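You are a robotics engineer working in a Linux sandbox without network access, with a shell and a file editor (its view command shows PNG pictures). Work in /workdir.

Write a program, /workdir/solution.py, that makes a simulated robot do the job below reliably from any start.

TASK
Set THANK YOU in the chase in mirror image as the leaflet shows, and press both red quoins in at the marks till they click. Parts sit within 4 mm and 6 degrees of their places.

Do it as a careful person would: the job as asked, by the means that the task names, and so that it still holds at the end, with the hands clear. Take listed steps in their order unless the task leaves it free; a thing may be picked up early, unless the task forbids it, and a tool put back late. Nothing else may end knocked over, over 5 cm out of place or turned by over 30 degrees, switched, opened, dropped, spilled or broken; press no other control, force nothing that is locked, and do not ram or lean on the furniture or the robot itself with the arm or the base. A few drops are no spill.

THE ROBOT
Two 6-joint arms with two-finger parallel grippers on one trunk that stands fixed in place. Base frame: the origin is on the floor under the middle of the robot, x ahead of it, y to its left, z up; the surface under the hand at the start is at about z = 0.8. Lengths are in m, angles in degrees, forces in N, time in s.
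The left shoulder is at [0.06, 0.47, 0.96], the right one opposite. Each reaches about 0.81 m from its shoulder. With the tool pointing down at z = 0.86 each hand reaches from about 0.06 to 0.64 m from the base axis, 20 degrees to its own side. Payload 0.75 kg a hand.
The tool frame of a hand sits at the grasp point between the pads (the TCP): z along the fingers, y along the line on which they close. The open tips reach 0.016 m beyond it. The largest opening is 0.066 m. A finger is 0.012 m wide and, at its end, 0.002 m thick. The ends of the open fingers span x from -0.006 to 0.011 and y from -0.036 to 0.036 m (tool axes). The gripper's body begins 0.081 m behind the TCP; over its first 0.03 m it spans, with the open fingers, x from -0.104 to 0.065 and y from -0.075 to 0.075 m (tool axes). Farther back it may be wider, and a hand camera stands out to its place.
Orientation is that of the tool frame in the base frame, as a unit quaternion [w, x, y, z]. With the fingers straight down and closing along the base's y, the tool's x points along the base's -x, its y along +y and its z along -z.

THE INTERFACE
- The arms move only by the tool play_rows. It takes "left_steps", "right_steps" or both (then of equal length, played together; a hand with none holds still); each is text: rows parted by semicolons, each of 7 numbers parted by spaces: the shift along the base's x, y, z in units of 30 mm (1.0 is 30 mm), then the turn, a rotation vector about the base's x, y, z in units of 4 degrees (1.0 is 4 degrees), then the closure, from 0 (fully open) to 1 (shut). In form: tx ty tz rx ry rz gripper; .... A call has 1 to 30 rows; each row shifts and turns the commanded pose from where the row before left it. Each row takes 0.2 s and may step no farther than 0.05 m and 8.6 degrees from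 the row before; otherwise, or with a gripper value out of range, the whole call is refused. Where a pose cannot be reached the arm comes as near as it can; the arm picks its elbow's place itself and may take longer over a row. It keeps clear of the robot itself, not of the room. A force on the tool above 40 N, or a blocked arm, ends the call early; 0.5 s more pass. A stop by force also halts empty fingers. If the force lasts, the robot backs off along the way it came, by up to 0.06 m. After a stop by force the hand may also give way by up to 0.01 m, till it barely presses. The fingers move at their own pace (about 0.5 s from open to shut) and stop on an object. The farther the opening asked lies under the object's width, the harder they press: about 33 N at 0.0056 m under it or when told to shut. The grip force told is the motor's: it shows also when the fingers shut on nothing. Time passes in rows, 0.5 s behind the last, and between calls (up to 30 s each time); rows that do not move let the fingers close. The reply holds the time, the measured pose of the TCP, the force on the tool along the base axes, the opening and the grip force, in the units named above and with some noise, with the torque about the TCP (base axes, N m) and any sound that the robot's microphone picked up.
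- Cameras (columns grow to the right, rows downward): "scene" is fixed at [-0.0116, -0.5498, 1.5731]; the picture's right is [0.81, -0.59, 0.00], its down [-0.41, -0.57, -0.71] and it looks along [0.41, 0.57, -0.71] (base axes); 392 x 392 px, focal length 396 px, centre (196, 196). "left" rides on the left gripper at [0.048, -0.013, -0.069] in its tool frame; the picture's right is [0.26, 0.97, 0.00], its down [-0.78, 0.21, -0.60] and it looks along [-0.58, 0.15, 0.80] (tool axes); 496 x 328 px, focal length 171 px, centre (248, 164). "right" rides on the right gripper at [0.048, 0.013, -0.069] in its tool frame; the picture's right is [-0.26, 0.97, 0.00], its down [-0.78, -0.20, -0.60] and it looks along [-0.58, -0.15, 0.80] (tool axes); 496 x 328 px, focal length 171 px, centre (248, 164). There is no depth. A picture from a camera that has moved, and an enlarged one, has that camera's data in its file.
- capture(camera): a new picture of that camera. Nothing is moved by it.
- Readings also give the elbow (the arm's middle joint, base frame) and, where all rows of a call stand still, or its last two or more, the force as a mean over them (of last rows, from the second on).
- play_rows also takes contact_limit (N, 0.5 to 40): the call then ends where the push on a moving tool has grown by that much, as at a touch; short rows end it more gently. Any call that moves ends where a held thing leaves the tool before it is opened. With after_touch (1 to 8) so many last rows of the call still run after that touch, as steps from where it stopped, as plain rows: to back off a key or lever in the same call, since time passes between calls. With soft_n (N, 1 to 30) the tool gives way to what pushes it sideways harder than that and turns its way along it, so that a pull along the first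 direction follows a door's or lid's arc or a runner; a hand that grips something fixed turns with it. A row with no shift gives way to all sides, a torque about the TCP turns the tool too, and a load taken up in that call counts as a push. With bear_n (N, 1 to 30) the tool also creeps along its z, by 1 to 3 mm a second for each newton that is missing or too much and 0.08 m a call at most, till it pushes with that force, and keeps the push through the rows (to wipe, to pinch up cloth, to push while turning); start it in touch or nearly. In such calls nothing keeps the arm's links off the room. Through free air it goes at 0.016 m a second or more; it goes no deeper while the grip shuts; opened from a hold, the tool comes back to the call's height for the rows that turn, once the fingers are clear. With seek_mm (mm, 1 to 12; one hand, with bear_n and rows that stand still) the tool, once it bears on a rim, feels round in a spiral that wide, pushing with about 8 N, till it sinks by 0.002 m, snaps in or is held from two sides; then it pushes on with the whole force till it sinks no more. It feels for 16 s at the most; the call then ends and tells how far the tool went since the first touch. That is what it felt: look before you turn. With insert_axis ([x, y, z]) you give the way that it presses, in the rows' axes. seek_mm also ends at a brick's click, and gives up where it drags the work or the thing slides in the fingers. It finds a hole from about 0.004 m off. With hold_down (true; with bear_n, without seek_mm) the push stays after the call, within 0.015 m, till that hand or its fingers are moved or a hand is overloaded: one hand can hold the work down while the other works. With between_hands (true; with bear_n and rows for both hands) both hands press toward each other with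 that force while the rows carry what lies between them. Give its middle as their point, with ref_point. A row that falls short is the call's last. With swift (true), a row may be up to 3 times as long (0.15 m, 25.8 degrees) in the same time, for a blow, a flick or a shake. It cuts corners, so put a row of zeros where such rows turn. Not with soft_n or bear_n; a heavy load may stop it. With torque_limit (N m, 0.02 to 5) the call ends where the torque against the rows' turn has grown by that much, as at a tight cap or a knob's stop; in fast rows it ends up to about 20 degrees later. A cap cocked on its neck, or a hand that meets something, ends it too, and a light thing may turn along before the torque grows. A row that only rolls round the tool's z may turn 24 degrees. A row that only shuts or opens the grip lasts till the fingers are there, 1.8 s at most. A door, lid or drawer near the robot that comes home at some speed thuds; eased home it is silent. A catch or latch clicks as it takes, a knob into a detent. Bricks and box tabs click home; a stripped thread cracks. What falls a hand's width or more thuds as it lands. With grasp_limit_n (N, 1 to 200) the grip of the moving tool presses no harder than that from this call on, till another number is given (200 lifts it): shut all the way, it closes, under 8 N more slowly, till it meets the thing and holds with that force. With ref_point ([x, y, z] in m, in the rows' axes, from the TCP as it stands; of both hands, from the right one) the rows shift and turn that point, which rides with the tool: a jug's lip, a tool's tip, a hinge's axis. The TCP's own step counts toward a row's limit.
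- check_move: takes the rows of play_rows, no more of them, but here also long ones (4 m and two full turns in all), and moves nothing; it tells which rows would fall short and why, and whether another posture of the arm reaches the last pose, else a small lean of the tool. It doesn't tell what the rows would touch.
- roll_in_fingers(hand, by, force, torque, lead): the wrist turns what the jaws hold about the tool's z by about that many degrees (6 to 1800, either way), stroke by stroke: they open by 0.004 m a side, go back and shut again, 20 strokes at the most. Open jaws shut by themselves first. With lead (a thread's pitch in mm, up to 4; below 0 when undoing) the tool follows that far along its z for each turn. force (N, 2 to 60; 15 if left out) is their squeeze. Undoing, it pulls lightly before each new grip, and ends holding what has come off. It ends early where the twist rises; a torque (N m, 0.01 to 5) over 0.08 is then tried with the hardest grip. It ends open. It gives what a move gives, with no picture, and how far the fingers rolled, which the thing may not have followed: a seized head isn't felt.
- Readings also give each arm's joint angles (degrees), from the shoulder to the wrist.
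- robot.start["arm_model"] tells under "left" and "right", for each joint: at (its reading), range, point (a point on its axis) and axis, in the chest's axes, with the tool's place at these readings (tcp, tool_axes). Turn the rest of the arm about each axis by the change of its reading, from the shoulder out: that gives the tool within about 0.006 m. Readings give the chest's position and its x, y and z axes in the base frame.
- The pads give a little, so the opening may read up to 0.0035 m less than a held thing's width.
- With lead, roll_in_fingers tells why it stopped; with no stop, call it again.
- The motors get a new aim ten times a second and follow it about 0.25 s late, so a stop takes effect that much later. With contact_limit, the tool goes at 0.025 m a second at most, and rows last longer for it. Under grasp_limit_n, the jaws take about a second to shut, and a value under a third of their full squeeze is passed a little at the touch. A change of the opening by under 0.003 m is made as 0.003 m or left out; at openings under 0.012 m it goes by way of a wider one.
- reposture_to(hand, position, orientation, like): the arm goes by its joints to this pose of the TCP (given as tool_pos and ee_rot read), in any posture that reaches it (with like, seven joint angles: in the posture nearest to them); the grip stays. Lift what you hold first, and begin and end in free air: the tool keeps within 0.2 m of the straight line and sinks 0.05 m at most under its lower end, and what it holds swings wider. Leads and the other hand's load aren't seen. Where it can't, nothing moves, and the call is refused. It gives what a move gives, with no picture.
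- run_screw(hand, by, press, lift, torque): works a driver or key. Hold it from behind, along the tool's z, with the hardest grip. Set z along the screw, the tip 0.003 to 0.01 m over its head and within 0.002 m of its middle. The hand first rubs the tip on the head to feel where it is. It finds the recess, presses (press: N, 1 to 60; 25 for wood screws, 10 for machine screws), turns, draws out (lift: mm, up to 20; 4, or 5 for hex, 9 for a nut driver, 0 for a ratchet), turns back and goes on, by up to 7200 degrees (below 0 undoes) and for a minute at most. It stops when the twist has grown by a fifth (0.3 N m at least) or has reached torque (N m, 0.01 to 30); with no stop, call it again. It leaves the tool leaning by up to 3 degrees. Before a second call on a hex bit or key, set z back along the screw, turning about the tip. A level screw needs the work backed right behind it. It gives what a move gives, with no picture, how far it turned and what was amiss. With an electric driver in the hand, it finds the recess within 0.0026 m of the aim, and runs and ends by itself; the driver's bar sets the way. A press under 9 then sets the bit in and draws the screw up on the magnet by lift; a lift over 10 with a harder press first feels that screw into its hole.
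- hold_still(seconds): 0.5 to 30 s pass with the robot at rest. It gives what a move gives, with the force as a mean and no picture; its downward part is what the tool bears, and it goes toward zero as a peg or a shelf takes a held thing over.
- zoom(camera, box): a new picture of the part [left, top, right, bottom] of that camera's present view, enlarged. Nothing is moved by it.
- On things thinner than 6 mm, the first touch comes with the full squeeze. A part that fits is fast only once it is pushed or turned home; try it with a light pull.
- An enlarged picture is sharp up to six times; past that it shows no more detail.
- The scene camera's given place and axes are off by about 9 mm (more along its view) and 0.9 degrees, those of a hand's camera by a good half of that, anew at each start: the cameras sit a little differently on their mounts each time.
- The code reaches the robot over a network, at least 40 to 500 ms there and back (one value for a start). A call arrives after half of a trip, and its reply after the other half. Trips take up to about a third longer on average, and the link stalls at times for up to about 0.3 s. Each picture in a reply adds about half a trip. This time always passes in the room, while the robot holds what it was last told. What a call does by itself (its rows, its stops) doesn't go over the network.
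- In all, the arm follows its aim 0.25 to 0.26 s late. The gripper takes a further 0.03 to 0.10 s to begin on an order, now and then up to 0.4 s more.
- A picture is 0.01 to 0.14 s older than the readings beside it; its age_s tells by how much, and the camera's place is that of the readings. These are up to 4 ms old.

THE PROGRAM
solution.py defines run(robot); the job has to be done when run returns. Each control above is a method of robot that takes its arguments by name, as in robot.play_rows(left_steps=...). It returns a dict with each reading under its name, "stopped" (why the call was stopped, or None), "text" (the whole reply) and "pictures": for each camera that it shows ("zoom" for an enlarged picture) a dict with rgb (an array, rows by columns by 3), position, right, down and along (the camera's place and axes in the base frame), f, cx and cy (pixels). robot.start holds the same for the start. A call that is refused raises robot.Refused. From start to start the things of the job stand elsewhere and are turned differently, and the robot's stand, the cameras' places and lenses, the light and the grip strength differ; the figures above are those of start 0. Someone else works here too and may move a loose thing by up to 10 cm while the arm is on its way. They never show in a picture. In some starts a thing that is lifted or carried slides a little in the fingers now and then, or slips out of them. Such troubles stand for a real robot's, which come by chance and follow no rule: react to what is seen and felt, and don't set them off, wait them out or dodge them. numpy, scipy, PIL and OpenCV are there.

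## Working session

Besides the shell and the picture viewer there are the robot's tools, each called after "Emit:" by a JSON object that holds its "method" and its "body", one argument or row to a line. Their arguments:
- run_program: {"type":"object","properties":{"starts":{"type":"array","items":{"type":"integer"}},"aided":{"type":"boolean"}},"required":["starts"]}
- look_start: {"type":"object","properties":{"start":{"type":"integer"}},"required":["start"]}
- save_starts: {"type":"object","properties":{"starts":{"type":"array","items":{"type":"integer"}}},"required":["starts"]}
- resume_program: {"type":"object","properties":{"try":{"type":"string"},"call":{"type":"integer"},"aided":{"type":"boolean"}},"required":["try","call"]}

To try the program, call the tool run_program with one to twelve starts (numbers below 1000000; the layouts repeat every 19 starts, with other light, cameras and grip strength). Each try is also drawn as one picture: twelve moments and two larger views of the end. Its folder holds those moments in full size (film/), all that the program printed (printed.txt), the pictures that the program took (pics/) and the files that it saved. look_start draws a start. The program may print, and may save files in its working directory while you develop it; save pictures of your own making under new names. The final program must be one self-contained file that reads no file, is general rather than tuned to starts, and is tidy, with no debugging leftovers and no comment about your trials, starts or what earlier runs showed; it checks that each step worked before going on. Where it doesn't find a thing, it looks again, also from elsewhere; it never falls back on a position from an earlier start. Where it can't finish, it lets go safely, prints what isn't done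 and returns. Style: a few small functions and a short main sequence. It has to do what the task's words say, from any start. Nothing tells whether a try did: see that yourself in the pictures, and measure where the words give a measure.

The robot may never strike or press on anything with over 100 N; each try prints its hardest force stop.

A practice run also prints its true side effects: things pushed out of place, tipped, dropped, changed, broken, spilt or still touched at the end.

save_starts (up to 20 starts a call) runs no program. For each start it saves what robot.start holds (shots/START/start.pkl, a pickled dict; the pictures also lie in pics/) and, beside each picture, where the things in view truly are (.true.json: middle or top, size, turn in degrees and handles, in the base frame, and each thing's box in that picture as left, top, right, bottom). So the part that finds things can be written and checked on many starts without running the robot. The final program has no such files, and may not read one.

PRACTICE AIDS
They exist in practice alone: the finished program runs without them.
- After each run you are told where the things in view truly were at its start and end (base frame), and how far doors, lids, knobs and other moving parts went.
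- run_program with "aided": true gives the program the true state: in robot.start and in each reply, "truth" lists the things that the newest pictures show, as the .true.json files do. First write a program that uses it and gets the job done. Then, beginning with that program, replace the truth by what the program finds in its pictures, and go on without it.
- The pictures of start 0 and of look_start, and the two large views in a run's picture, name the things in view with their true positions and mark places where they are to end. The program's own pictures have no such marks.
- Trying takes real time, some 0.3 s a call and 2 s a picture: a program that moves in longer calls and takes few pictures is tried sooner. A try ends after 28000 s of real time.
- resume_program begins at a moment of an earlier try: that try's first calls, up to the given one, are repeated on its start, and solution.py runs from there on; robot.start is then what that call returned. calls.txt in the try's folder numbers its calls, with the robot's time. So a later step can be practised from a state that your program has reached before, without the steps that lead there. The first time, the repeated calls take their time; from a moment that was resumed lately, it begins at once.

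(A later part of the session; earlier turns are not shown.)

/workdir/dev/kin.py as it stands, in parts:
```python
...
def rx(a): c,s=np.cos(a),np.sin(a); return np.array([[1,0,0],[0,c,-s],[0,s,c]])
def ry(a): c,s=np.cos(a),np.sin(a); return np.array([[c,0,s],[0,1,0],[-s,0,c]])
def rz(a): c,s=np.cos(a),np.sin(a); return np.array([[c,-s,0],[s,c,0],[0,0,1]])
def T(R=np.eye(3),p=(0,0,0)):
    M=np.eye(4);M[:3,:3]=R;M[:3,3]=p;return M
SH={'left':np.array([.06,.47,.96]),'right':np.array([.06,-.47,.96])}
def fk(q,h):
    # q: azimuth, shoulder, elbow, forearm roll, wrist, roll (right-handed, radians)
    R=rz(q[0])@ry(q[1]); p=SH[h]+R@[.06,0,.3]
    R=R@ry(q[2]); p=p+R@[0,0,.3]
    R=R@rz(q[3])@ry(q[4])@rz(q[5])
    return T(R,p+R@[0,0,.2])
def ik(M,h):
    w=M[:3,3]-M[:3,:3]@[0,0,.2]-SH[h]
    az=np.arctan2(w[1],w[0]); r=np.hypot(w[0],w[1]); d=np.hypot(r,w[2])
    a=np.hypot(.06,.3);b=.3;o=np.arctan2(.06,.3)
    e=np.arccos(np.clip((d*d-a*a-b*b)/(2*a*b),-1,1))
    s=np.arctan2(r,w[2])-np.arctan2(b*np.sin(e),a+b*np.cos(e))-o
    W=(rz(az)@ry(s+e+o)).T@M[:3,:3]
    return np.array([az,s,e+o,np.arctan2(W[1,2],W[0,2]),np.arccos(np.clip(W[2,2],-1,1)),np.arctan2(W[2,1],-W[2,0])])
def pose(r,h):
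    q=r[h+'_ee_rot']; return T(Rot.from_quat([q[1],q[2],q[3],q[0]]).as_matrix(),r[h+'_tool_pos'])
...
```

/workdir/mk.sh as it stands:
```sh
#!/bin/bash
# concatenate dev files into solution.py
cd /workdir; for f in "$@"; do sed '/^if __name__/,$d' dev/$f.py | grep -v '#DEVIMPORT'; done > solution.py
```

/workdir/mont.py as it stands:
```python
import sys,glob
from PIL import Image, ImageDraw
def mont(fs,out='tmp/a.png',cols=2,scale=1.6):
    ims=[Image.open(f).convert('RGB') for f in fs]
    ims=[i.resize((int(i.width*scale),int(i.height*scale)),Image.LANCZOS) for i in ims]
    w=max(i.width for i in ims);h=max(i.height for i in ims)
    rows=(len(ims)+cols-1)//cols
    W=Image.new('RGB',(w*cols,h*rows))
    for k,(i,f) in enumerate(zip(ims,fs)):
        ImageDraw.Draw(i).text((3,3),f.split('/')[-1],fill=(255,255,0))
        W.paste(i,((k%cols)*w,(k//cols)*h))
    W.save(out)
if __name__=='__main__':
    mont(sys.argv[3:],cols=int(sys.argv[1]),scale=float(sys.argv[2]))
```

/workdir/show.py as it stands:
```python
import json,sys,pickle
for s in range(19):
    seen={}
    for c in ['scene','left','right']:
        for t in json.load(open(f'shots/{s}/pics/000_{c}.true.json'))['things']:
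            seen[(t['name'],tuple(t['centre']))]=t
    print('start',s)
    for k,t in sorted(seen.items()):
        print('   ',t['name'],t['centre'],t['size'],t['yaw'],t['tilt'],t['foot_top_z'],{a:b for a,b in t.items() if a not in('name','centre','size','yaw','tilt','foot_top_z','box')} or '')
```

Emit:
{"method": "run_program", "body": {
  "starts": [16]
}}

```text
start 16: the program ran to its end; ended at 44 s after 48 calls; force stops 0; side effects: none; picture: runs/004_start16/film.png
truly, at the start (base frame, m): printing chase middle [0.439, 0.051, 0.809], turned -90.0 degrees; letter t block middle [0.452, 0.376, 0.82], turned 38.0 degrees; letter h block middle [0.41, 0.288, 0.82], turned 150.0 degrees; letter a block middle [0.588, 0.229, 0.812], turned 154.0 degrees; letter n block middle [0.404, 0.204, 0.817], turned 126.0 degrees; letter k block middle [0.455, 0.516, 0.82], turned -46.0 degrees; heart block middle [0.462, 0.451, 0.82], turned -36.0 degrees; letter y block middle [0.483, 0.222, 0.82], turned -40.0 degrees; letter o block middle [0.529, 0.39, 0.82], turned -34.0 degrees; letter u block middle [0.395, 0.529, 0.82], turned 82.0 degrees; heart block middle [0.391, 0.353, 0.82], turned 163.0 degrees; long side stick middle [0.5, -0.11, 0.817], turned -174.0 degrees; long side stick middle [0.484, -0.306, 0.817], turned 4.0 degrees; diamond border middle [0.475, -0.187, 0.82], turned 4.0 degrees; diamond border middle [0.49, -0.386, 0.82], turned 4.0 degrees; pale spacer stick middle [0.381, -0.161, 0.817], turned -90.0 degrees
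truly, at the end (base frame, m): printing chase middle [0.439, 0.051, 0.809], turned -90.0 degrees; letter t block middle [0.452, 0.376, 0.82], turned 38.0 degrees; letter h block middle [0.41, 0.288, 0.82], turned 150.0 degrees; letter a block middle [0.588, 0.229, 0.812], turned 154.0 degrees; letter n block middle [0.404, 0.204, 0.817], turned 126.0 degrees; letter k block middle [0.455, 0.516, 0.82], turned -46.0 degrees; heart block middle [0.462, 0.451, 0.82], turned -36.0 degrees; letter y block middle [0.483, 0.222, 0.82], turned -40.0 degrees; letter o block middle [0.529, 0.39, 0.82], turned -34.0 degrees; letter u block middle [0.395, 0.529, 0.82], turned 82.0 degrees; heart block middle [0.391, 0.353, 0.82], turned 163.0 degrees; long side stick middle [0.5, -0.11, 0.817], turned -174.0 degrees; long side stick middle [0.484, -0.306, 0.817], turned 4.0 degrees; diamond border middle [0.475, -0.187, 0.82], turned 4.0 degrees; diamond border middle [0.49, -0.386, 0.82], turned 4.0 degrees; pale spacer stick middle [0.381, -0.161, 0.817], turned -90.0 degrees
cmd [420. 120. 902.] err [-3.4  4.2 -8.2] dq [ 0.1  -0.21  1.99 -0.08 -1.22  0.01] F [-4.1, 3.4, -1.6] None
ax2 1 t 28.1 cmd [420. 120. 903.] err [-3.4  4.1 -8.3] dq [ 0.13 -0.14  1.89 -0.16 -1.1   0.06] F [-4.1, 3.9, -2.8] None
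ax2 1 t 28.9 cmd [420. 120. 904.] err [-3.4  4.1 -8.9] dq [ 0.13 -0.11  1.95 -0.16 -1.2   0.06] F [-3.5, 4.1, -3.0] None
ax2 1 t 29.7 cmd [420. 120. 905.] err [-3.4  4.4 -8.4] dq [ 0.12 -0.13  1.89 -0.07 -1.03  0.02] F [-3.9, 3.1, -2.2] None
ax2 1 t 30.5 cmd [420. 120. 906.] err [-3.3  4.3 -9. ] dq [ 0.12 -0.07  1.9  -0.07 -1.11  0.02] F [-2.8, 2.8, -2.0] None
ax2 -1 t 31.5 cmd [420. 120. 905.] err [-3.3  4.  -7.8] dq [ 0.09 -0.09  1.71 -0.07 -0.89  0.11] F [1.6, -2.2, -1.3] None
ax2 -1 t 32.3 cmd [420. 120. 904.] err [-3.3  4.  -6.8] dq [ 0.09 -0.15  1.6  -0.07 -0.73  0.11] F [-0.7, 0.8, 0.0] None
ax2 -1 t 33.1 cmd [420. 120. 903.] err [-2.6  3.2 -5.7] dq [ 0.08 -0.11  1.32 -0.07 -0.64  0.1 ] F [4.7, -3.4, 0.7] None
ax2 -1 t 34.0 cmd [420. 120. 902.] err [-2.6  3.2 -4.7] dq [ 0.05 -0.22  1.32  0.01 -0.61  0.05] F [1.7, -0.4, 0.5] None
ax2 -1 t 34.8 cmd [420. 120. 901.] err [-2.2  2.8 -3.8] dq [ 0.08 -0.21  1.12 -0.08 -0.51  0.11] F [2.4, -2.0, 1.3] None
ax2 -1 t 35.6 cmd [420. 120. 900.] err [-2.2  2.8 -2.8] dq [ 0.05 -0.33  1.13  0.01 -0.47  0.05] F [1.6, -2.0, 1.2] None
[0.02, 0, 0] t 36.6 cmd [440. 120. 900.] err [-3.   3.9 -0.8] dq [ 0.13 -1.07  2.04 -0.09 -1.05 -0.08] F [-8.1, 7.3, -0.9] None
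[-0.02, 0, 0] t 37.4 cmd [420. 120. 900.] err [ -2.9   3.9 -12.4] dq [ 0.11  0.63  1.37 -0.06 -0.79  0.25] F [9.6, -9.2, -1.2] None
[0, 0.02, 0] t 38.2 cmd [420. 140. 900.] err [ -3.2   2.1 -11.7] dq [-0.06  0.73  1.1  -0.04 -0.78 -0.27] F [10.1, -8.5, -1.6] None
[0, -0.02, 0] t 39.1 cmd [420. 120. 900.] err [-3.8  2.6 -0.7] dq [-0.09 -1.    1.87 -0.   -1.03  0.03] F [-8.5, 6.8, -1.7] None
[0, 0, 0.02] t 39.9 cmd [420. 120. 920.] err [ -4.9   3.7 -11.6] dq [-0.09  0.13  2.06  0.02 -1.06  0.02] F [0.4, 0.1, -3.2] None
[0, 0, -0.02] t 40.7 cmd [420. 120. 900.] err [-3.1  1.5  1.8] dq [-0.09 -0.94  1.28 -0.09 -0.57 -0.07] F [2.3, -1.9, 3.0] None
[0, 0, 0.1] t 42.2 cmd [ 420.  120. 1000.] err [ -2.8   1.  -16.4] dq [-0.15  0.56  2.21  0.02 -1.31 -0.26] F [0.4, -0.3, -4.0] None
[0, 0, -0.1] t 43.6 cmd [420. 120. 900.] err [-1.4  1.   3.4] dq [-0.03 -0.89  0.86 -0.01 -0.46 -0.03] F [0.5, -0.4, 3.5] None
[0, 0, 0] t 44.4 cmd [420. 120. 900.] err [-1.4  1.   2.9] dq [-0.03 -0.86  0.91 -0.01 -0.54 -0.03] F [0.4, -0.8, 4.0] None
31.44070863723755
```

```bash
cd /workdir; cat $(ls -d runs/* | tail -1)/printed.txt
```

```text
 t 2.0 cmd [ 330. -300. 1000.] err [0.3 2.4 1.9] dq [ 0.04  0.54 -0.96  0.47  0.94  0.06] F [7.8, 4.5, 1.9] None
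 t 4.6 cmd [420. 120. 900.] err [-7.2  3.1 -2.7] dq [-0.29 -1.15  2.53 -0.08 -1.14 -0.38] F [-7.2, 5.6, -0.3] None
hold t 5.5 cmd [420. 120. 900.] err [-6.3  2.5 -3.3] dq [-0.27 -1.02  2.42 -0.08 -1.32 -0.36] F [-6.5, 6.2, 1.2] None
ax0 1 t 6.3 cmd [421. 120. 900.] err [-6.8  2.1 -2.8] dq [-0.31 -1.12  2.5  -0.17 -1.38 -0.37] F [-6.8, 6.6, -0.4] None
ax0 1 t 7.1 cmd [422. 120. 900.] err [-6.   2.  -3.2] dq [-0.28 -1.03  2.43 -0.09 -1.47 -0.37] F [-7.9, 7.6, 0.5] None
ax0 1 t 8.0 cmd [423. 120. 900.] err [-4.8  1.6 -2.9] dq [-0.22 -0.94  2.21 -0.09 -1.51 -0.31] F [-8.6, 7.6, -1.5] None
ax0 1 t 8.8 cmd [424. 120. 900.] err [-4.4  2.3 -2.3] dq [-0.13 -1.02  2.23 -0.09 -1.45 -0.22] F [-9.0, 7.5, -1.4] None
ax0 1 t 9.6 cmd [425. 120. 900.] err [-4.9  2.2 -1.8] dq [-0.17 -1.11  2.29 -0.09 -1.42 -0.26] F [-7.9, 8.0, 0.2] None
ax0 1 t 10.5 cmd [426. 120. 900.] err [-4.4  2.4 -1.2] dq [-0.12 -1.11  2.16 -0.09 -1.3  -0.21] F [-7.3, 7.5, -0.9] None
ax0 -1 t 11.3 cmd [425. 120. 900.] err [-3.1  2.1 -1.8] dq [-0.04 -0.83  1.81 -0.09 -1.22 -0.13] F [-7.1, 7.9, -1.0] None
ax0 -1 t 12.1 cmd [424. 120. 900.] err [-2.   2.  -1.8] dq [ 0.04 -0.66  1.5  -0.09 -1.08 -0.05] F [-3.2, 2.6, 1.1] None
ax0 -1 t 13.0 cmd [423. 120. 900.] err [-2.1  3.  -3.3] dq [ 0.11 -0.49  1.51 -0.08 -0.93  0.02] F [4.6, -4.9, 1.2] None
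ax0 -1 t 13.8 cmd [422. 120. 900.] err [-1.9  3.4 -4.8] dq [ 0.16 -0.31  1.49 -0.08 -0.94 -0.05] F [5.6, -4.7, 0.8] None
ax0 -1 t 14.6 cmd [421. 120. 900.] err [-1.   3.5 -4.9] dq [ 0.24 -0.19  1.3  -0.08 -0.87  0.03] F [4.4, -4.8, 1.1] None
ax0 -1 t 15.5 cmd [420. 120. 900.] err [-2.3  3.8 -6.6] dq [ 0.13 -0.14  1.56  0.01 -0.93  0.01] F [7.8, -7.2, 0.1] None
ax1 1 t 16.3 cmd [420. 121. 900.] err [-2.3  2.9 -6.6] dq [ 0.05 -0.01  1.33  0.01 -0.84 -0.06] F [6.3, -6.3, 0.7] None
ax1 1 t 17.1 cmd [420. 122. 900.] err [-2.9  2.6 -8. ] dq [-0.02  0.15  1.34  0.01 -0.84 -0.14] F [8.7, -7.3, 0.1] None
ax1 1 t 18.0 cmd [420. 123. 900.] err [-3.7  2.3 -9.9] dq [-0.08  0.25  1.54 -0.07 -1.06 -0.17] F [9.1, -9.1, -1.8] None
ax1 1 t 18.8 cmd [420. 124. 900.] err [ -3.7   1.4 -10.3] dq [-0.15  0.4   1.35 -0.07 -1.03 -0.24] F [8.7, -8.8, -0.4] None
ax1 1 t 19.6 cmd [420. 125. 900.] err [ -4.    1.6 -11.1] dq [-0.16  0.5   1.35 -0.07 -0.96 -0.25] F [8.7, -9.8, -1.4] None
ax1 1 t 20.6 cmd [420. 126. 900.] err [ -4.    2.  -12.9] dq [-0.13  0.68  1.41 -0.06 -1.03 -0.22] F [7.0, -6.1, -3.6] None
ax1 -1 t 21.4 cmd [420. 125. 900.] err [ -4.3   3.2 -12.7] dq [-0.05  0.45  1.76 -0.06 -1.16 -0.03] F [-0.7, 1.0, -4.0] None
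ax1 -1 t 22.2 cmd [420. 124. 900.] err [ -3.9   4.  -11.6] dq [ 0.05  0.33  1.76 -0.06 -1.03  0.06] F [-2.1, 2.1, -3.3] None
ax1 -1 t 23.1 cmd [420. 123. 900.] err [ -3.8   4.9 -11.4] dq [ 0.13  0.09  2.13 -0.07 -1.32  0.15] F [-1.3, 1.2, -4.0] None
ax1 -1 t 23.9 cmd [420. 122. 900.] err [ -3.6   5.5 -10.4] dq [ 0.19 -0.03  2.14 -0.07 -1.21  0.1 ] F [-1.8, 2.3, -3.0] None
ax1 -1 t 24.7 cmd [420. 121. 900.] err [-4.1  5.2 -9.6] dq [ 0.13 -0.23  2.32 -0.07 -1.36  0.04] F [-2.5, 3.1, -3.8] None
ax1 -1 t 25.6 cmd [420. 120. 900.] err [-3.3  5.6 -8.3] dq [ 0.19 -0.32  2.21  0.01 -1.24  0.08] F [-1.8, 2.4, -3.1] None
ax2 1 t 26.4 cmd [420. 120. 901.] err [-2.5  4.8 -7.6] dq [ 0.22 -0.19  1.85 -0.07 -1.09  0.13] F [-4.3, 5.2, -2.4] None
ax2 1 t 27.2 cmd [420. 120. 902.] err [-3.4  4.2 -8.2] dq [ 0.1  -0.21  1.99 -0.08 -1.22  0.01] F [-4.1, 3.4, -1.6] None
ax2 1 t 28.1 cmd [420. 120. 903.] err [-3.4  4.1 -8.3] dq [ 0.13 -0.14  1.89 -0.16 -1.1   0.06] F [-4.1, 3.9, -2.8] None
ax2 1 t 28.9 cmd [420. 120. 904.] err [-3.4  4.1 -8.9] dq [ 0.13 -0.11  1.95 -0.16 -1.2   0.06] F [-3.5, 4.1, -3.0] None
ax2 1 t 29.7 cmd [420. 120. 905.] err [-3.4  4.4 -8.4] dq [ 0.12 -0.13  1.89 -0.07 -1.03  0.02] F [-3.9, 3.1, -2.2] None
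ax2 1 t 30.5 cmd [420. 120. 906.] err [-3.3  4.3 -9. ] dq [ 0.12 -0.07  1.9  -0.07 -1.11  0.02] F [-2.8, 2.8, -2.0] None
ax2 -1 t 31.5 cmd [420. 120. 905.] err [-3.3  4.  -7.8] dq [ 0.09 -0.09  1.71 -0.07 -0.89  0.11] F [1.6, -2.2, -1.3] None
ax2 -1 t 32.3 cmd [420. 120. 904.] err [-3.3  4.  -6.8] dq [ 0.09 -0.15  1.6  -0.07 -0.73  0.11] F [-0.7, 0.8, 0.0] None
ax2 -1 t 33.1 cmd [420. 120. 903.] err [-2.6  3.2 -5.7] dq [ 0.08 -0.11  1.32 -0.07 -0.64  0.1 ] F [4.7, -3.4, 0.7] None
ax2 -1 t 34.0 cmd [420. 120. 902.] err [-2.6  3.2 -4.7] dq [ 0.05 -0.22  1.32  0.01 -0.61  0.05] F [1.7, -0.4, 0.5] None
ax2 -1 t 34.8 cmd [420. 120. 901.] err [-2.2  2.8 -3.8] dq [ 0.08 -0.21  1.12 -0.08 -0.51  0.11] F [2.4, -2.0, 1.3] None
ax2 -1 t 35.6 cmd [420. 120. 900.] err [-2.2  2.8 -2.8] dq [ 0.05 -0.33  1.13  0.01 -0.47  0.05] F [1.6, -2.0, 1.2] None
[0.02, 0, 0] t 36.6 cmd [440. 120. 900.] err [-3.   3.9 -0.8] dq [ 0.13 -1.07  2.04 -0.09 -1.05 -0.08] F [-8.1, 7.3, -0.9] None
[-0.02, 0, 0] t 37.4 cmd [420. 120. 900.] err [ -2.9   3.9 -12.4] dq [ 0.11  0.63  1.37 -0.06 -0.79  0.25] F [9.6, -9.2, -1.2] None
[0, 0.02, 0] t 38.2 cmd [420. 140. 900.] err [ -3.2   2.1 -11.7] dq [-0.06  0.73  1.1  -0.04 -0.78 -0.27] F [10.1, -8.5, -1.6] None
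[0, -0.02, 0] t 39.1 cmd [420. 120. 900.] err [-3.8  2.6 -0.7] dq [-0.09 -1.    1.87 -0.   -1.03  0.03] F [-8.5, 6.8, -1.7] None
[0, 0, 0.02] t 39.9 cmd [420. 120. 920.] err [ -4.9   3.7 -11.6] dq [-0.09  0.13  2.06  0.02 -1.06  0.02] F [0.4, 0.1, -3.2] None
[0, 0, -0.02] t 40.7 cmd [420. 120. 900.] err [-3.1  1.5  1.8] dq [-0.09 -0.94  1.28 -0.09 -0.57 -0.07] F [2.3, -1.9, 3.0] None
[0, 0, 0.1] t 42.2 cmd [ 420.  120. 1000.] err [ -2.8   1.  -16.4] dq [-0.15  0.56  2.21  0.02 -1.31 -0.26] F [0.4, -0.3, -4.0] None
[0, 0, -0.1] t 43.6 cmd [420. 120. 900.] err [-1.4  1.   3.4] dq [-0.03 -0.89  0.86 -0.01 -0.46 -0.03] F [0.5, -0.4, 3.5] None
[0, 0, 0] t 44.4 cmd [420. 120. 900.] err [-1.4  1.   2.9] dq [-0.03 -0.86  0.91 -0.01 -0.54 -0.03] F [0.4, -0.8, 4.0] None
31.44070863723755
```

```bash
cd /workdir; ls . dev runs
```

```text
.:
dev
mk.sh
mont.py
pics
runs
shots
show.py
solution.py
start0
tmp

dev:
e1.py
kin.py

runs:
002_start16
003_start16
004_start16
```

```bash
cd /workdir; cat > dev/e1.py <<'E'
import time,pickle
DOWN=np.diag([-1.,1,-1])
LOG=[]
class Arm:
    def __init__(s,robot,h): s.robot=robot;s.h=h;s.r=robot.start;s.cmd=pose(s.r,h)
    def go(s,M,g=0,step=.03,tag='',**kw):
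        d=M[:3,3]-s.cmd[:3,3]; w=Rot.from_matrix(M[:3,:3]@s.cmd[:3,:3].T).as_rotvec(degrees=True)
        n=int(max(np.linalg.norm(d)/step,np.linalg.norm(w)/8))+1
        row=' '.join('%.5f'%v for v in [*(d/n/0.03),*(w/n/4),g])
        s.r=s.robot.play_rows(**{s.h+'_steps':';'.join([row]*n)},**kw); s.cmd=M.copy()
        LOG.append((s.h,tag,M.copy(),{k:v for k,v in s.r.items() if k!='pictures'}))
    def wait(s,t):
        s.r=s.robot.hold_still(seconds=t)
        LOG.append((s.h,'wait',s.cmd.copy(),{k:v for k,v in s.r.items() if k!='pictures'}))
def run(robot):
    R=Arm(robot,'right');R.go(T(DOWN,[.33,-.3,1.0]))
    A=Arm(robot,'left')
    M=T(DOWN,[.42,.12,.92]);A.go(M)
    for t in (1,2,5,10): A.wait(t)
    q=ik(M,'left')
    for j in range(6):
        for d in [.5]*6+[-.5]*8+[3,0,-2]:
            q[j]+=np.radians(d); A.go(fk(q,'left'),tag='j%d'%j)
    A.wait(5)
    pickle.dump(LOG,open('log.pkl','wb'))
E
./mk.sh kin e1
```

```text
(no output)
```

Emit:
{"method": "run_program", "body": {
  "starts": [16]
}}

```text
start 16: the program ran to its end; ended at 116 s after 109 calls; force stops 0; side effects: none; picture: runs/005_start16/film.png
truly, at the start (base frame, m): printing chase middle [0.439, 0.051, 0.809], turned -90.0 degrees; letter t block middle [0.452, 0.376, 0.82], turned 38.0 degrees; letter h block middle [0.41, 0.288, 0.82], turned 150.0 degrees; letter a block middle [0.588, 0.229, 0.812], turned 154.0 degrees; letter n block middle [0.404, 0.204, 0.817], turned 126.0 degrees; letter k block middle [0.455, 0.516, 0.82], turned -46.0 degrees; heart block middle [0.462, 0.451, 0.82], turned -36.0 degrees; letter y block middle [0.483, 0.222, 0.82], turned -40.0 degrees; letter o block middle [0.529, 0.39, 0.82], turned -34.0 degrees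; letter u block middle [0.395, 0.529, 0.82], turned 82.0 degrees; heart block middle [0.391, 0.353, 0.82], turned 163.0 degrees; long side stick middle [0.5, -0.11, 0.817], turned -174.0 degrees; long side stick middle [0.484, -0.306, 0.817], turned 4.0 degrees; diamond border middle [0.475, -0.187, 0.82], turned 4.0 degrees; diamond border middle [0.49, -0.386, 0.82], turned 4.0 degrees; pale spacer stick middle [0.381, -0.161, 0.817], turned -90.0 degrees
truly, at the end (base frame, m): printing chase middle [0.439, 0.051, 0.809], turned -90.0 degrees; letter t block middle [0.452, 0.376, 0.82], turned 38.0 degrees; letter h block middle [0.41, 0.288, 0.82], turned 150.0 degrees; letter a block middle [0.588, 0.229, 0.812], turned 154.0 degrees; letter n block middle [0.404, 0.204, 0.817], turned 126.0 degrees; letter k block middle [0.455, 0.516, 0.82], turned -46.0 degrees; heart block middle [0.462, 0.451, 0.82], turned -36.0 degrees; letter y block middle [0.483, 0.222, 0.82], turned -40.0 degrees; letter o block middle [0.529, 0.39, 0.82], turned -34.0 degrees; letter u block middle [0.395, 0.529, 0.82], turned 82.0 degrees; heart block middle [0.391, 0.353, 0.82], turned 163.0 degrees; long side stick middle [0.5, -0.11, 0.817], turned -174.0 degrees; long side stick middle [0.484, -0.306, 0.817], turned 4.0 degrees; diamond border middle [0.475, -0.187, 0.82], turned 4.0 degrees; diamond border middle [0.49, -0.386, 0.82], turned 4.0 degrees; pale spacer stick middle [0.381, -0.161, 0.817], turned -90.0 degrees
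```

```bash
cd /workdir; R=$(ls -d runs/* | tail -1); ls $R; python3 - <<E
import sys;sys.path.insert(0,'dev')
from kin import *
import pickle,glob
np.set_printoptions(suppress=True,linewidth=200,precision=2)
L=pickle.load(open(glob.glob('$R/**/log.pkl',recursive=True)[0],'rb'))
for h,tag,M,r in L[1:]:
    qc=np.degrees(ik(M,h)); ja=np.array(r[h+'_joint angles'])[[0,1,3,4,5,6]]*[-1,1,1,-1,1,-1]
    qm=np.degrees(ik(pose(r,h),h))
    j=int(tag[1]) if tag.startswith('j') else 0
    print(tag,'%.1f'%qc[j],qm-qc,(ja-qm) if tag in('wait','') else '')
E
```

```text
calls.txt
film
film.png
log.pkl
pics
printed.txt
solution.py
 -44.2 [-0.26 -0.79  1.86 -0.07 -0.18  0.1 ] [ 0.06  0.14 -0.13 -0.03  0.01  0.1 ]
wait -44.2 [-0.22 -0.69  1.68 -0.15 -0.19  0.16] [ 0.02  0.13 -0.06  0.05  0.01  0.04]
wait -44.2 [-0.21 -0.59  1.49 -0.08 -0.5   0.15] [ 0.01  0.03  0.03 -0.02 -0.17  0.05]
wait -44.2 [-0.22 -0.58  1.58 -0.08 -0.59  0.14] [ 0.02  0.02  0.05 -0.02 -0.08  0.05]
wait -44.2 [-0.23 -0.53  1.63  0.01 -0.62  0.11] [ 0.02  0.08 -0.   -0.01 -0.16 -0.02]
j0 -43.7 [-0.19 -0.54  1.71 -0.16 -1.01  0.24] 
j0 -43.2 [-0.43 -0.52  1.66  0.   -0.97  0.22] 
j0 -42.7 [-0.17 -0.51  1.64 -0.16 -0.8   0.22] 
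j0 -42.2 [-0.17 -0.52  1.65 -0.07 -0.56  0.01] 
j0 -41.7 [-0.26 -0.47  1.56 -0.07 -0.69  0.08] 
j0 -41.2 [-0.2  -0.52  1.66  0.1  -0.74  0.14] 
j0 -41.7 [ 0.11 -0.49  1.54  0.1  -0.65 -0.05] 
j0 -42.2 [ 0.19 -0.51  1.54 -0.16 -0.7   0.04] 
j0 -42.7 [ 0.06 -0.55  1.59  0.01 -0.72 -0.05] 
j0 -43.2 [ 0.29 -0.51  1.59 -0.07 -0.66 -0.07] 
j0 -43.7 [ 0.08 -0.51  1.68 -0.16 -1.    0.05] 
j0 -44.2 [ 0.38 -0.44  1.58 -0.16 -0.65  0.19] 
j0 -44.7 [ 0.07 -0.48  1.64 -0.16 -0.84 -0.04] 
j0 -45.2 [ 0.19 -0.57  1.62 -0.08 -0.65  0.01] 
j0 -42.2 [ 0.19 -0.53  1.56 -0.15 -0.69  0.28] 
j0 -42.2 [ 0.19 -0.53  1.56 -0.15 -0.69  0.28] 
j0 -44.2 [-0.15 -0.5   1.57 -0.08 -0.82 -0.02] 
j1 32.3 [-0.04 -0.85  1.72 -0.16 -0.72  0.33] 
j1 32.8 [-0.05 -0.85  1.81 -0.15 -0.99  0.1 ] 
j1 33.3 [-0.07 -0.85  1.83 -0.15 -1.01  0.08] 
j1 33.8 [-0.08 -0.84  1.78 -0.14 -0.99  0.07] 
j1 34.3 [-0.04 -1.07  1.75 -0.22 -0.99  0.13] 
j1 34.8 [ 0.01 -0.98  1.73 -0.21 -0.91  0.18] 
j1 34.3 [ 0.   -0.38  1.56 -0.03 -0.68  0.24] 
j1 33.8 [-0.02 -0.02  2.01 -0.12 -1.24  0.36] 
j1 33.3 [-0.02  0.48  1.72 -0.2  -0.7   0.26] 
j1 32.8 [-0.05  0.74  1.72 -0.04 -0.94  0.31] 
j1 32.3 [-0.    0.69  1.61 -0.14 -1.01  0.15] 
j1 31.8 [ 0.02  0.84  1.65 -0.23 -0.95  0.19] 
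j1 31.3 [ 0.01  0.78  1.53 -0.15 -0.67  0.16] 
j1 30.8 [-0.01  0.77  1.52 -0.07 -0.72  0.12] 
j1 33.8 [-0.05 -1.24  1.88 -0.06 -0.93  0.08] 
j1 33.8 [-0.04 -1.23  1.94 -0.06 -1.    0.09] 
j1 31.8 [-0.    0.72  1.8  -0.14 -1.06  0.15] 
j2 71.0 [-0.04  0.4   1.81  0.02 -1.09  0.07] 
j2 71.5 [ 0.03  0.39  1.7  -0.05 -1.22  0.16] 
j2 72.0 [ 0.02  0.5   1.03 -0.22 -1.    0.3 ] 
j2 72.5 [-0.03  0.49  1.04  0.04 -0.78  0.19] 
j2 73.0 [ 0.02  0.42  1.48 -0.19 -0.92  0.3 ] 
j2 73.5 [ 0.01  0.37  1.32 -0.1  -0.96  0.27] 
j2 73.0 [ 0.01  0.37  1.73 -0.1  -0.71  0.27] 
j2 72.5 [ 0.    0.33  1.75 -0.11 -0.51  0.26] 
j2 72.0 [ 0.01  0.25  2.15 -0.11 -0.82  0.27] 
j2 71.5 [-0.01  0.3   1.9  -0.04 -0.69  0.23] 
j2 71.0 [-0.01  0.2   1.74 -0.06 -0.74  0.24] 
j2 70.5 [-0.02  0.3   1.62 -0.06 -0.54  0.23] 
j2 70.0 [-0.03  0.15  1.92 -0.07 -0.67  0.21] 
j2 69.5 [-0.01  0.29  1.74 -0.07 -0.46  0.24] 
j2 72.5 [ 0.    0.19  0.91 -0.13 -0.83  0.26] 
j2 72.5 [-0.    0.24  1.15 -0.04 -0.72  0.23] 
j2 70.5 [ 0.07  0.14  1.79 -0.14 -0.79  0.45] 
j3 0.5 [ 0.07  0.11  1.67 -0.23 -0.89  0.35] 
j3 1.0 [ 0.06  0.15  1.26 -0.23 -0.37  0.23] 
j3 1.5 [ 0.04  0.08  1.34 -0.24 -0.71  0.21] 
j3 2.0 [ 0.06  0.23  1.05 -0.24 -0.42  0.12] 
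j3 2.5 [ 0.09  0.13  1.24 -0.24 -0.67  0.14] 
j3 3.0 [ 0.06  0.24  1.01 -0.24 -0.4   0.01] 
j3 2.5 [ 0.06  0.12  1.34  0.09 -0.61 -0.08] 
j3 2.0 [ 0.03  0.13  1.5   0.26 -0.77 -0.15] 
j3 1.5 [ 0.03  0.04  1.7   0.01 -0.95  0.02] 
j3 1.0 [ 0.05 -0.01  1.76  0.18 -0.95  0.12] 
j3 0.5 [ 0.04  0.05  1.61 -0.15 -0.85  0.19] 
j3 0.0 [ 0.02  0.05  1.56  0.35 -0.81  0.17] 
j3 -0.5 [ 0.04  0.06  1.52  0.02 -0.77  0.38] 
j3 -1.0 [ 0.08  0.03  1.58  0.1  -0.87  0.06] 
j3 2.0 [ 0.03  0.07  1.5  -0.15 -0.62  0.07] 
j3 2.0 [ 0.06  0.08  1.46 -0.15 -0.59  0.09] 
j3 0.0 [ 0.04 -0.07  1.69  0.1  -0.73  0.02] 
j4 78.3 [ 0.06 -0.03  1.55 -0.15 -0.88  0.09] 
j4 78.8 [ 0.04  0.01  1.57 -0.14 -0.96  0.07] 
j4 79.3 [ 0.04 -0.    1.61 -0.22 -0.91 -0.02] 
j4 79.8 [ 0.04 -0.06  1.67 -0.05 -1.1  -0.07] 
j4 80.3 [ 0.01 -0.1   1.74 -0.04 -1.14  0.02] 
j4 80.8 [ 0.   -0.05  1.57 -0.03 -0.7   0.01] 
j4 80.3 [ 0.03 -0.01  1.48 -0.11 -0.23  0.05] 
j4 79.8 [ 0.   -0.02  1.42 -0.04 -0.24 -0.1 ] 
j4 79.3 [ 0.03 -0.01  1.37 -0.13 -0.27 -0.06] 
j4 78.8 [ 0.   -0.12  1.52 -0.06 -0.7  -0.1 ] 
j4 78.3 [ 0.04 -0.06  1.43 -0.15 -0.41 -0.05] 
j4 77.8 [-0.   -0.09  1.43  0.01 -0.85 -0.12] 
j4 77.3 [ 0.04 -0.07  1.4  -0.08 -0.42 -0.06] 
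j4 76.8 [ 0.06 -0.06  1.37 -0.17 -0.47 -0.02] 
j4 79.8 [ 0.02 -0.02  1.52 -0.05 -1.31 -0.08] 
j4 79.8 [ 0.03 -0.03  1.54 -0.05 -1.16 -0.08] 
j4 77.8 [ 0.05 -0.11  1.66 -0.06 -0.34  0.07] 
j5 -43.7 [ 0.04 -0.09  1.64 -0.07 -0.65 -0.1 ] 
j5 -43.2 [ 0.04 -0.15  1.75 -0.07 -1.03 -0.14] 
j5 -42.7 [ 0.02 -0.15  1.69 -0.15 -0.89 -0.07] 
j5 -42.2 [ 0.01 -0.14  1.67  0.02 -0.88 -0.28] 
j5 -41.7 [ 0.03 -0.14  1.59 -0.14 -0.64 -0.15] 
j5 -41.2 [ 0.02 -0.1   1.51  0.03 -0.6  -0.47] 
j5 -41.7 [ 0.01 -0.1   1.46  0.03 -0.56  0.03] 
j5 -42.2 [ 0.02 -0.11  1.47 -0.14 -0.54  0.23] 
j5 -42.7 [ 0.05 -0.2   1.57 -0.14 -0.55  0.3 ] 
j5 -43.2 [ 0.01 -0.19  1.32 -0.06 -0.4   0.17] 
j5 -43.7 [-0.01 -0.25  1.43  0.01 -0.53 -0.05] 
j5 -44.2 [-0.03 -0.2   1.35 -0.07 -0.42  0.33] 
j5 -44.7 [-0.   -0.19  1.31 -0.07 -0.39  0.17] 
j5 -45.2 [ 0.01 -0.24  1.38  0.   -0.49  0.09] 
j5 -42.2 [-0.01 -0.17  1.25 -0.06 -0.35  0.07] 
j5 -42.2 [-0.02 -0.22  1.32  0.02 -0.45  0.04] 
j5 -44.2 [-0.   -0.2   1.29  0.01 -0.44 -0.01] 
wait -44.2 [-0.04 -0.31  1.47  0.09 -0.6   0.05] [ 0.04  0.25 -0.24 -0.09  0.12  0.04]
```

```bash
cd /workdir; R=$(ls -d runs/* | tail -1); python3 - <<E
import sys;sys.path.insert(0,'dev')
from kin import *
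import pickle,glob
np.set_printoptions(suppress=True,linewidth=200,precision=2)
L=pickle.load(open('$R/log.pkl','rb'))
for h,tag,M,r in L[1:]:
    if tag in('j5','wait','j2'):
        P=pose(r,h); az=ik(M,h)[0]
        print(tag,rz(az).T@(P[:3,3]-M[:3,3])*1000,rz(az).T@Rot.from_matrix(P[:3,:3]@M[:3,:3].T).as_rotvec(degrees=True),r[h+'_joint angles'],rz(az).T@r[h+'_wrist_force'])
E
```

```text
wait [-6.68 -2.45 -2.6 ] [-0.15  0.81 -0.34] [44.4, 31.2, 0.0, 72.1, 0.1, 77.6, 44.0] [-9.48 -0.01  0.3 ]
wait [-4.77 -2.13 -2.5 ] [-0.08  0.41 -0.34] [44.4, 31.2, 0.0, 72.0, 0.1, 77.1, 44.0] [0.57 0.27 2.6 ]
wait [-4.84 -2.19 -3.  ] [-0.08  0.41 -0.34] [44.4, 31.2, 0.0, 72.1, 0.1, 77.1, 44.0] [0.43 0.7  0.9 ]
wait [-5.05 -1.98 -3.7 ] [ 0.01  0.49 -0.34] [44.4, 31.3, 0.0, 72.1, 0.0, 77.0, 44.1] [-0.14  0.14 -0.4 ]
j2 [ -5.12  -0.25 -12.65] [ 0.02  1.12 -0.11] [44.2, 32.3, 0.0, 72.6, 0.1, 76.8, 44.0] [ 3.25 -0.19 -2.2 ]
j2 [ -4.2    0.05 -11.92] [-0.06  0.86 -0.11] [44.2, 32.3, 0.0, 72.9, 0.0, 76.7, 44.0] [ 9.19 -0.55 -1.9 ]
j2 [-1.92 -0.58 -9.52] [-0.22  0.53 -0.23] [44.2, 32.3, 0.0, 73.0, 0.2, 76.7, 43.9] [10.81 -0.65 -1.8 ]
j2 [-2.79 -0.11 -9.43] [ 0.03  0.75 -0.23] [44.2, 32.3, 0.0, 73.5, 0.0, 76.9, 43.9] [ 9.69  0.36 -1.9 ]
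j2 [ -4.5   -0.48 -10.96] [-0.2   0.99 -0.22] [44.2, 32.3, 0.0, 74.4, 0.2, 76.9, 43.8] [11.6   0.12 -1.7 ]
j2 [-3.56 -0.24 -9.72] [-0.12  0.73 -0.23] [44.2, 32.2, 0.0, 74.7, 0.1, 76.9, 43.8] [12.09  0.04 -1.  ]
j2 [ -6.4   -0.24 -11.66] [-0.11  1.39 -0.23] [44.2, 32.2, 0.0, 74.6, 0.1, 77.1, 43.9] [-0.48  1.07 -4.1 ]
j2 [ -7.04  -0.33 -11.43] [-0.12  1.57 -0.23] [44.2, 32.2, 0.0, 74.2, 0.1, 77.2, 43.9] [ 1.14  0.27 -3.9 ]
j2 [ -7.79  -0.29 -12.82] [-0.12  1.58 -0.23] [44.2, 32.2, 0.0, 74.0, 0.1, 77.1, 43.9] [ 2.7   0.67 -3.2 ]
j2 [ -6.96  -0.26 -12.12] [-0.05  1.51 -0.23] [44.2, 32.1, 0.0, 73.3, 0.1, 77.0, 43.9] [-1.2  -0.05 -3.4 ]
j2 [ -5.83  -0.24 -10.55] [-0.06  1.2  -0.23] [44.2, 32.1, 0.0, 72.5, 0.1, 77.2, 43.9] [-0.07  0.07 -2.2 ]
j2 [ -5.95  -0.34 -10.8 ] [-0.06  1.38 -0.23] [44.2, 32.1, 0.0, 72.1, 0.1, 77.2, 43.9] [-3.69 -0.66 -3.2 ]
j2 [ -6.68  -0.5  -11.07] [-0.07  1.39 -0.23] [44.2, 32.1, 0.0, 71.6, 0.1, 77.2, 43.9] [-2.2  -0.32 -3.4 ]
j2 [ -6.61  -0.32 -11.46] [-0.07  1.57 -0.23] [44.2, 32.1, 0.0, 71.2, 0.1, 77.2, 43.9] [-2.62 -0.18 -2.6 ]
j2 [-1.66 -0.41 -6.23] [-0.13  0.27 -0.23] [44.2, 32.1, 0.0, 73.2, 0.1, 77.1, 43.9] [ 8.76 -0.69  0.5 ]
j2 [-3.29 -0.18 -7.83] [-0.05  0.67 -0.23] [44.2, 32.1, 0.0, 73.5, 0.1, 77.1, 43.9] [10.12  0.21  0.1 ]
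j2 [ -5.73   0.15 -10.3 ] [-0.15  1.14 -0.34] [44.1, 32.1, 0.0, 72.1, 0.2, 77.0, 43.7] [-3.32  0.12 -3.2 ]
j5 [-5.3   0.15 -7.5 ] [-0.06  0.89  0.16] [44.2, 31.7, 0.0, 72.1, 0.1, 77.1, 43.6] [ 1.13  0.13 -0.5 ]
j5 [-4.45  0.13 -7.6 ] [-0.07  0.57  0.2 ] [44.1, 31.7, 0.0, 72.1, 0.1, 76.8, 43.3] [ 6.01 -0.3   0.9 ]
j5 [-4.67 -0.36 -7.3 ] [-0.14  0.65  0.12] [44.1, 31.7, 0.0, 72.1, 0.2, 76.9, 42.7] [-0.29 -0.42 -1.1 ]
j5 [-4.59  0.14 -7.3 ] [0.02 0.65 0.28] [44.1, 31.7, 0.0, 72.0, 0.1, 76.9, 42.4] [ 0.65  0.77 -1.2 ]
j5 [-5.09 -0.21 -6.9 ] [-0.13  0.82  0.21] [44.1, 31.7, 0.0, 72.0, 0.2, 77.1, 41.8] [-6.07  0.51 -2.5 ]
j5 [-4.88  0.28 -6.8 ] [0.03 0.81 0.48] [44.2, 31.7, 0.0, 72.0, 0.1, 77.1, 41.6] [-4.44  0.84 -3.8 ]
j5 [-4.81  0.21 -6.6 ] [ 0.03  0.81 -0.02] [44.2, 31.7, 0.0, 71.9, 0.1, 77.2, 41.6] [-4.38  0.34 -2.5 ]
j5 [-4.88 -0.28 -6.5 ] [-0.14  0.81 -0.18] [44.2, 31.7, 0.0, 71.9, 0.2, 77.2, 41.9] [-5.45  0.01 -1.7 ]
j5 [-5.23 -0.07 -6.2 ] [-0.14  0.81 -0.22] [44.2, 31.7, 0.0, 71.8, 0.1, 77.3, 42.4] [-6.    0.72 -2.4 ]
j5 [-4.6  -0.15 -5.1 ] [-0.06  0.73 -0.15] [44.2, 31.7, 0.0, 71.7, 0.1, 77.4, 43.0] [-2.12  0.31 -1.4 ]
j5 [-4.6  -0.01 -5.1 ] [0.01 0.65 0.04] [44.2, 31.7, 0.0, 71.7, 0.0, 77.4, 43.6] [5.38 0.35 0.8 ]
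j5 [-4.67 -0.5  -5.1 ] [-0.07  0.73 -0.34] [44.2, 31.7, 0.0, 71.7, 0.2, 77.4, 43.7] [ 0.64 -0.08 -0.7 ]
j5 [-4.6  -0.29 -5.  ] [-0.07  0.73 -0.16] [44.2, 31.7, 0.0, 71.7, 0.1, 77.4, 44.4] [-2.97  0.04 -0.2 ]
j5 [-4.53  0.06 -4.9 ] [ 0.    0.65 -0.08] [44.2, 31.7, 0.0, 71.7, 0.0, 77.4, 45.0] [-4.31  0.13 -0.4 ]
j5 [-4.46 -0.29 -4.9 ] [-0.06  0.73 -0.06] [44.2, 31.7, 0.0, 71.6, 0.1, 77.4, 42.1] [-3.76 -0.58 -0.9 ]
j5 [-4.39 -0.08 -4.8 ] [ 0.02  0.65 -0.06] [44.2, 31.7, 0.0, 71.6, 0.1, 77.4, 42.1] [-2.68  0.46 -0.3 ]
j5 [-4.31 -0.01 -4.8 ] [0.01 0.65 0.  ] [44.2, 31.7, 0.0, 71.6, 0.0, 77.4, 44.1] [5.53 1.05 0.9 ]
wait [-4.53 -0.08 -4.8 ] [ 0.09  0.57 -0.11] [44.2, 31.7, 0.0, 71.7, 0.0, 77.3, 44.1] [ 4.31 -0.27 -0.2 ]
```

```bash
cd /workdir; cat > dev/base.py <<'E'
import time,pickle
DOWN=np.diag([-1.,1,-1])
LOG=[]
rad=np.radians
def tool(p,yaw=0,tilt=0,roll=0): return T(rz(rad(yaw))@rx(rad(roll))@ry(-rad(tilt))@DOWN,p)
def lean(p,h,yaw=0,tilt=0):
    az=np.arctan2(p[1]-SH[h][1],p[0]-SH[h][0])
    return T(rz(az)@ry(-rad(tilt))@rz(-az)@rz(rad(yaw))@DOWN,p)
class Arm:
    def __init__(s,robot,h): s.robot=robot;s.h=h;s.r=robot.start;s.cmd=pose(s.r,h);s.g=0
    def go(s,M,g=None,step=.03,tag='',**kw):
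        if g is not None: s.g=g
        d=M[:3,3]-s.cmd[:3,3]; w=Rot.from_matrix(M[:3,:3]@s.cmd[:3,:3].T).as_rotvec(degrees=True)
        n=int(max(np.linalg.norm(d)/step,np.linalg.norm(w)/8))+1
        row=' '.join('%.5f'%v for v in [*(d/n/0.03),*(w/n/4),s.g])
        s.r=s.robot.play_rows(**{s.h+'_steps':';'.join([row]*n)},**kw); s.cmd=M.copy()
        if s.r['stopped']: print(s.r['stopped'])
        LOG.append((s.h,tag,M.copy(),{k:v for k,v in s.r.items() if k!='pictures'}))
    def wait(s,t):
        s.r=s.robot.hold_still(seconds=t)
        LOG.append((s.h,'wait',s.cmd.copy(),{k:v for k,v in s.r.items() if k!='pictures'}))
    def pic(s,box=None,tag='',cam=None):
        cam=cam or s.h
        p=s.robot.capture(camera=cam)['pictures'][cam] if box is None else s.robot.zoom(camera=cam,box=box)['pictures']['zoom']
        LOG.append((s.h,'pic'+tag,s.cmd.copy(),dict({k:v for k,v in s.r.items() if k!='pictures'},pic=p)))
def save(): pickle.dump(LOG,open('log.pkl','wb'))
E
cat > dev/e2.py <<'E'
def run(robot):
    t=time.time()
    R=Arm(robot,'right');L=Arm(robot,'left')
    L.go(tool([.36,.2,1.05]))
    R.go(tool([.40,-.10,1.0],90))
    L.go(tool([.36,.2,1.0],-90,45));L.go(tool([.40,.02,.96],-90,45));L.pic(tag='g');L.pic([165,109,331,219],tag='g')
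    R.go(R.cmd,g=1);L.pic([165,109,331,219],tag='g');R.pic(tag='g')
    R.go(tool([.40,-.10,1.0],0),g=0);L.pic(tag='g');L.pic([165,109,331,219],tag='g')
    L.go(tool([.40,.12,1.0],-90,45));L.pic(tag='g')
    R.go(tool([.33,-.35,1.0],30))
    c=np.array([.439,.051,.8])
    for A,sg in ((L,-1),(R,1)):
        for (dx,dy,z,yaw,tilt) in [(.03,0,.96,0,15),(.04,0,.93,45,20),(0,.04,.95,90,20),(.02,0,1.0,20,10),(0,0,.92,45,35),(0,-.04,.95,-30,0),(-.02,-.05,.93,45,-0),(.0,.0,.9,45,20),(0,0,.95,130,15),(0.0,0.0,.97,45,15)]:
            A.go(lean(np.array([c[0]+dx,c[1]+sg*dy,z]),A.h,sg*yaw,tilt+(10 if sg>0 else 0)));A.wait(.5);A.pic()
        A.go(tool([.33,-sg*.35,1.05],sg*30))
    save();print(time.time()-t)
E
./mk.sh kin base e2
```

```text
(no output)
```

Emit:
{"method": "run_program", "body": {
  "starts": [16]
}}

```text
start 16: the program ran to its end; ended at 99 s after 77 calls; force stops 0; side effects: none; picture: runs/006_start16/film.png
truly, at the start (base frame, m): printing chase middle [0.439, 0.051, 0.809], turned -90.0 degrees; letter t block middle [0.452, 0.376, 0.82], turned 38.0 degrees; letter h block middle [0.41, 0.288, 0.82], turned 150.0 degrees; letter a block middle [0.588, 0.229, 0.812], turned 154.0 degrees; letter n block middle [0.404, 0.204, 0.817], turned 126.0 degrees; letter k block middle [0.455, 0.516, 0.82], turned -46.0 degrees; heart block middle [0.462, 0.451, 0.82], turned -36.0 degrees; letter y block middle [0.483, 0.222, 0.82], turned -40.0 degrees; letter o block middle [0.529, 0.39, 0.82], turned -34.0 degrees; letter u block middle [0.395, 0.529, 0.82], turned 82.0 degrees; heart block middle [0.391, 0.353, 0.82], turned 163.0 degrees; long side stick middle [0.5, -0.11, 0.817], turned -174.0 degrees; long side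 stick middle [0.484, -0.306, 0.817], turned 4.0 degrees; diamond border middle [0.475, -0.187, 0.82], turned 4.0 degrees; diamond border middle [0.49, -0.386, 0.82], turned 4.0 degrees; pale spacer stick middle [0.381, -0.161, 0.817], turned -90.0 degrees
truly, at the end (base frame, m): printing chase middle [0.494, 0.043, 0.809], turned -91.0 degrees; letter t block middle [0.452, 0.376, 0.82], turned 38.0 degrees; letter h block middle [0.41, 0.288, 0.82], turned 150.0 degrees; letter a block middle [0.588, 0.229, 0.812], turned 154.0 degrees; letter n block middle [0.404, 0.204, 0.817], turned 126.0 degrees; letter k block middle [0.455, 0.516, 0.82], turned -46.0 degrees; heart block middle [0.462, 0.451, 0.82], turned -36.0 degrees; letter y block middle [0.483, 0.222, 0.82], turned -40.0 degrees; letter o block middle [0.529, 0.39, 0.82], turned -34.0 degrees; letter u block middle [0.395, 0.529, 0.82], turned 82.0 degrees; heart block middle [0.391, 0.353, 0.82], turned 163.0 degrees; long side stick middle [0.5, -0.11, 0.817], turned -174.0 degrees; long side stick middle [0.484, -0.306, 0.817], turned 4.0 degrees; diamond border middle [0.475, -0.187, 0.82], turned 4.0 degrees; diamond border middle [0.49, -0.386, 0.82], turned 4.0 degrees; pale spacer stick middle [0.381, -0.161, 0.817], turned -90.0 degrees
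118.00136637687683
```

```bash
cd /workdir; R=$(ls -d runs/* | tail -1); python3 mont.py 3 1.3 $(ls $R/pics/*.png | grep -v 000_ | head -7)
```

```text
(no output)
```

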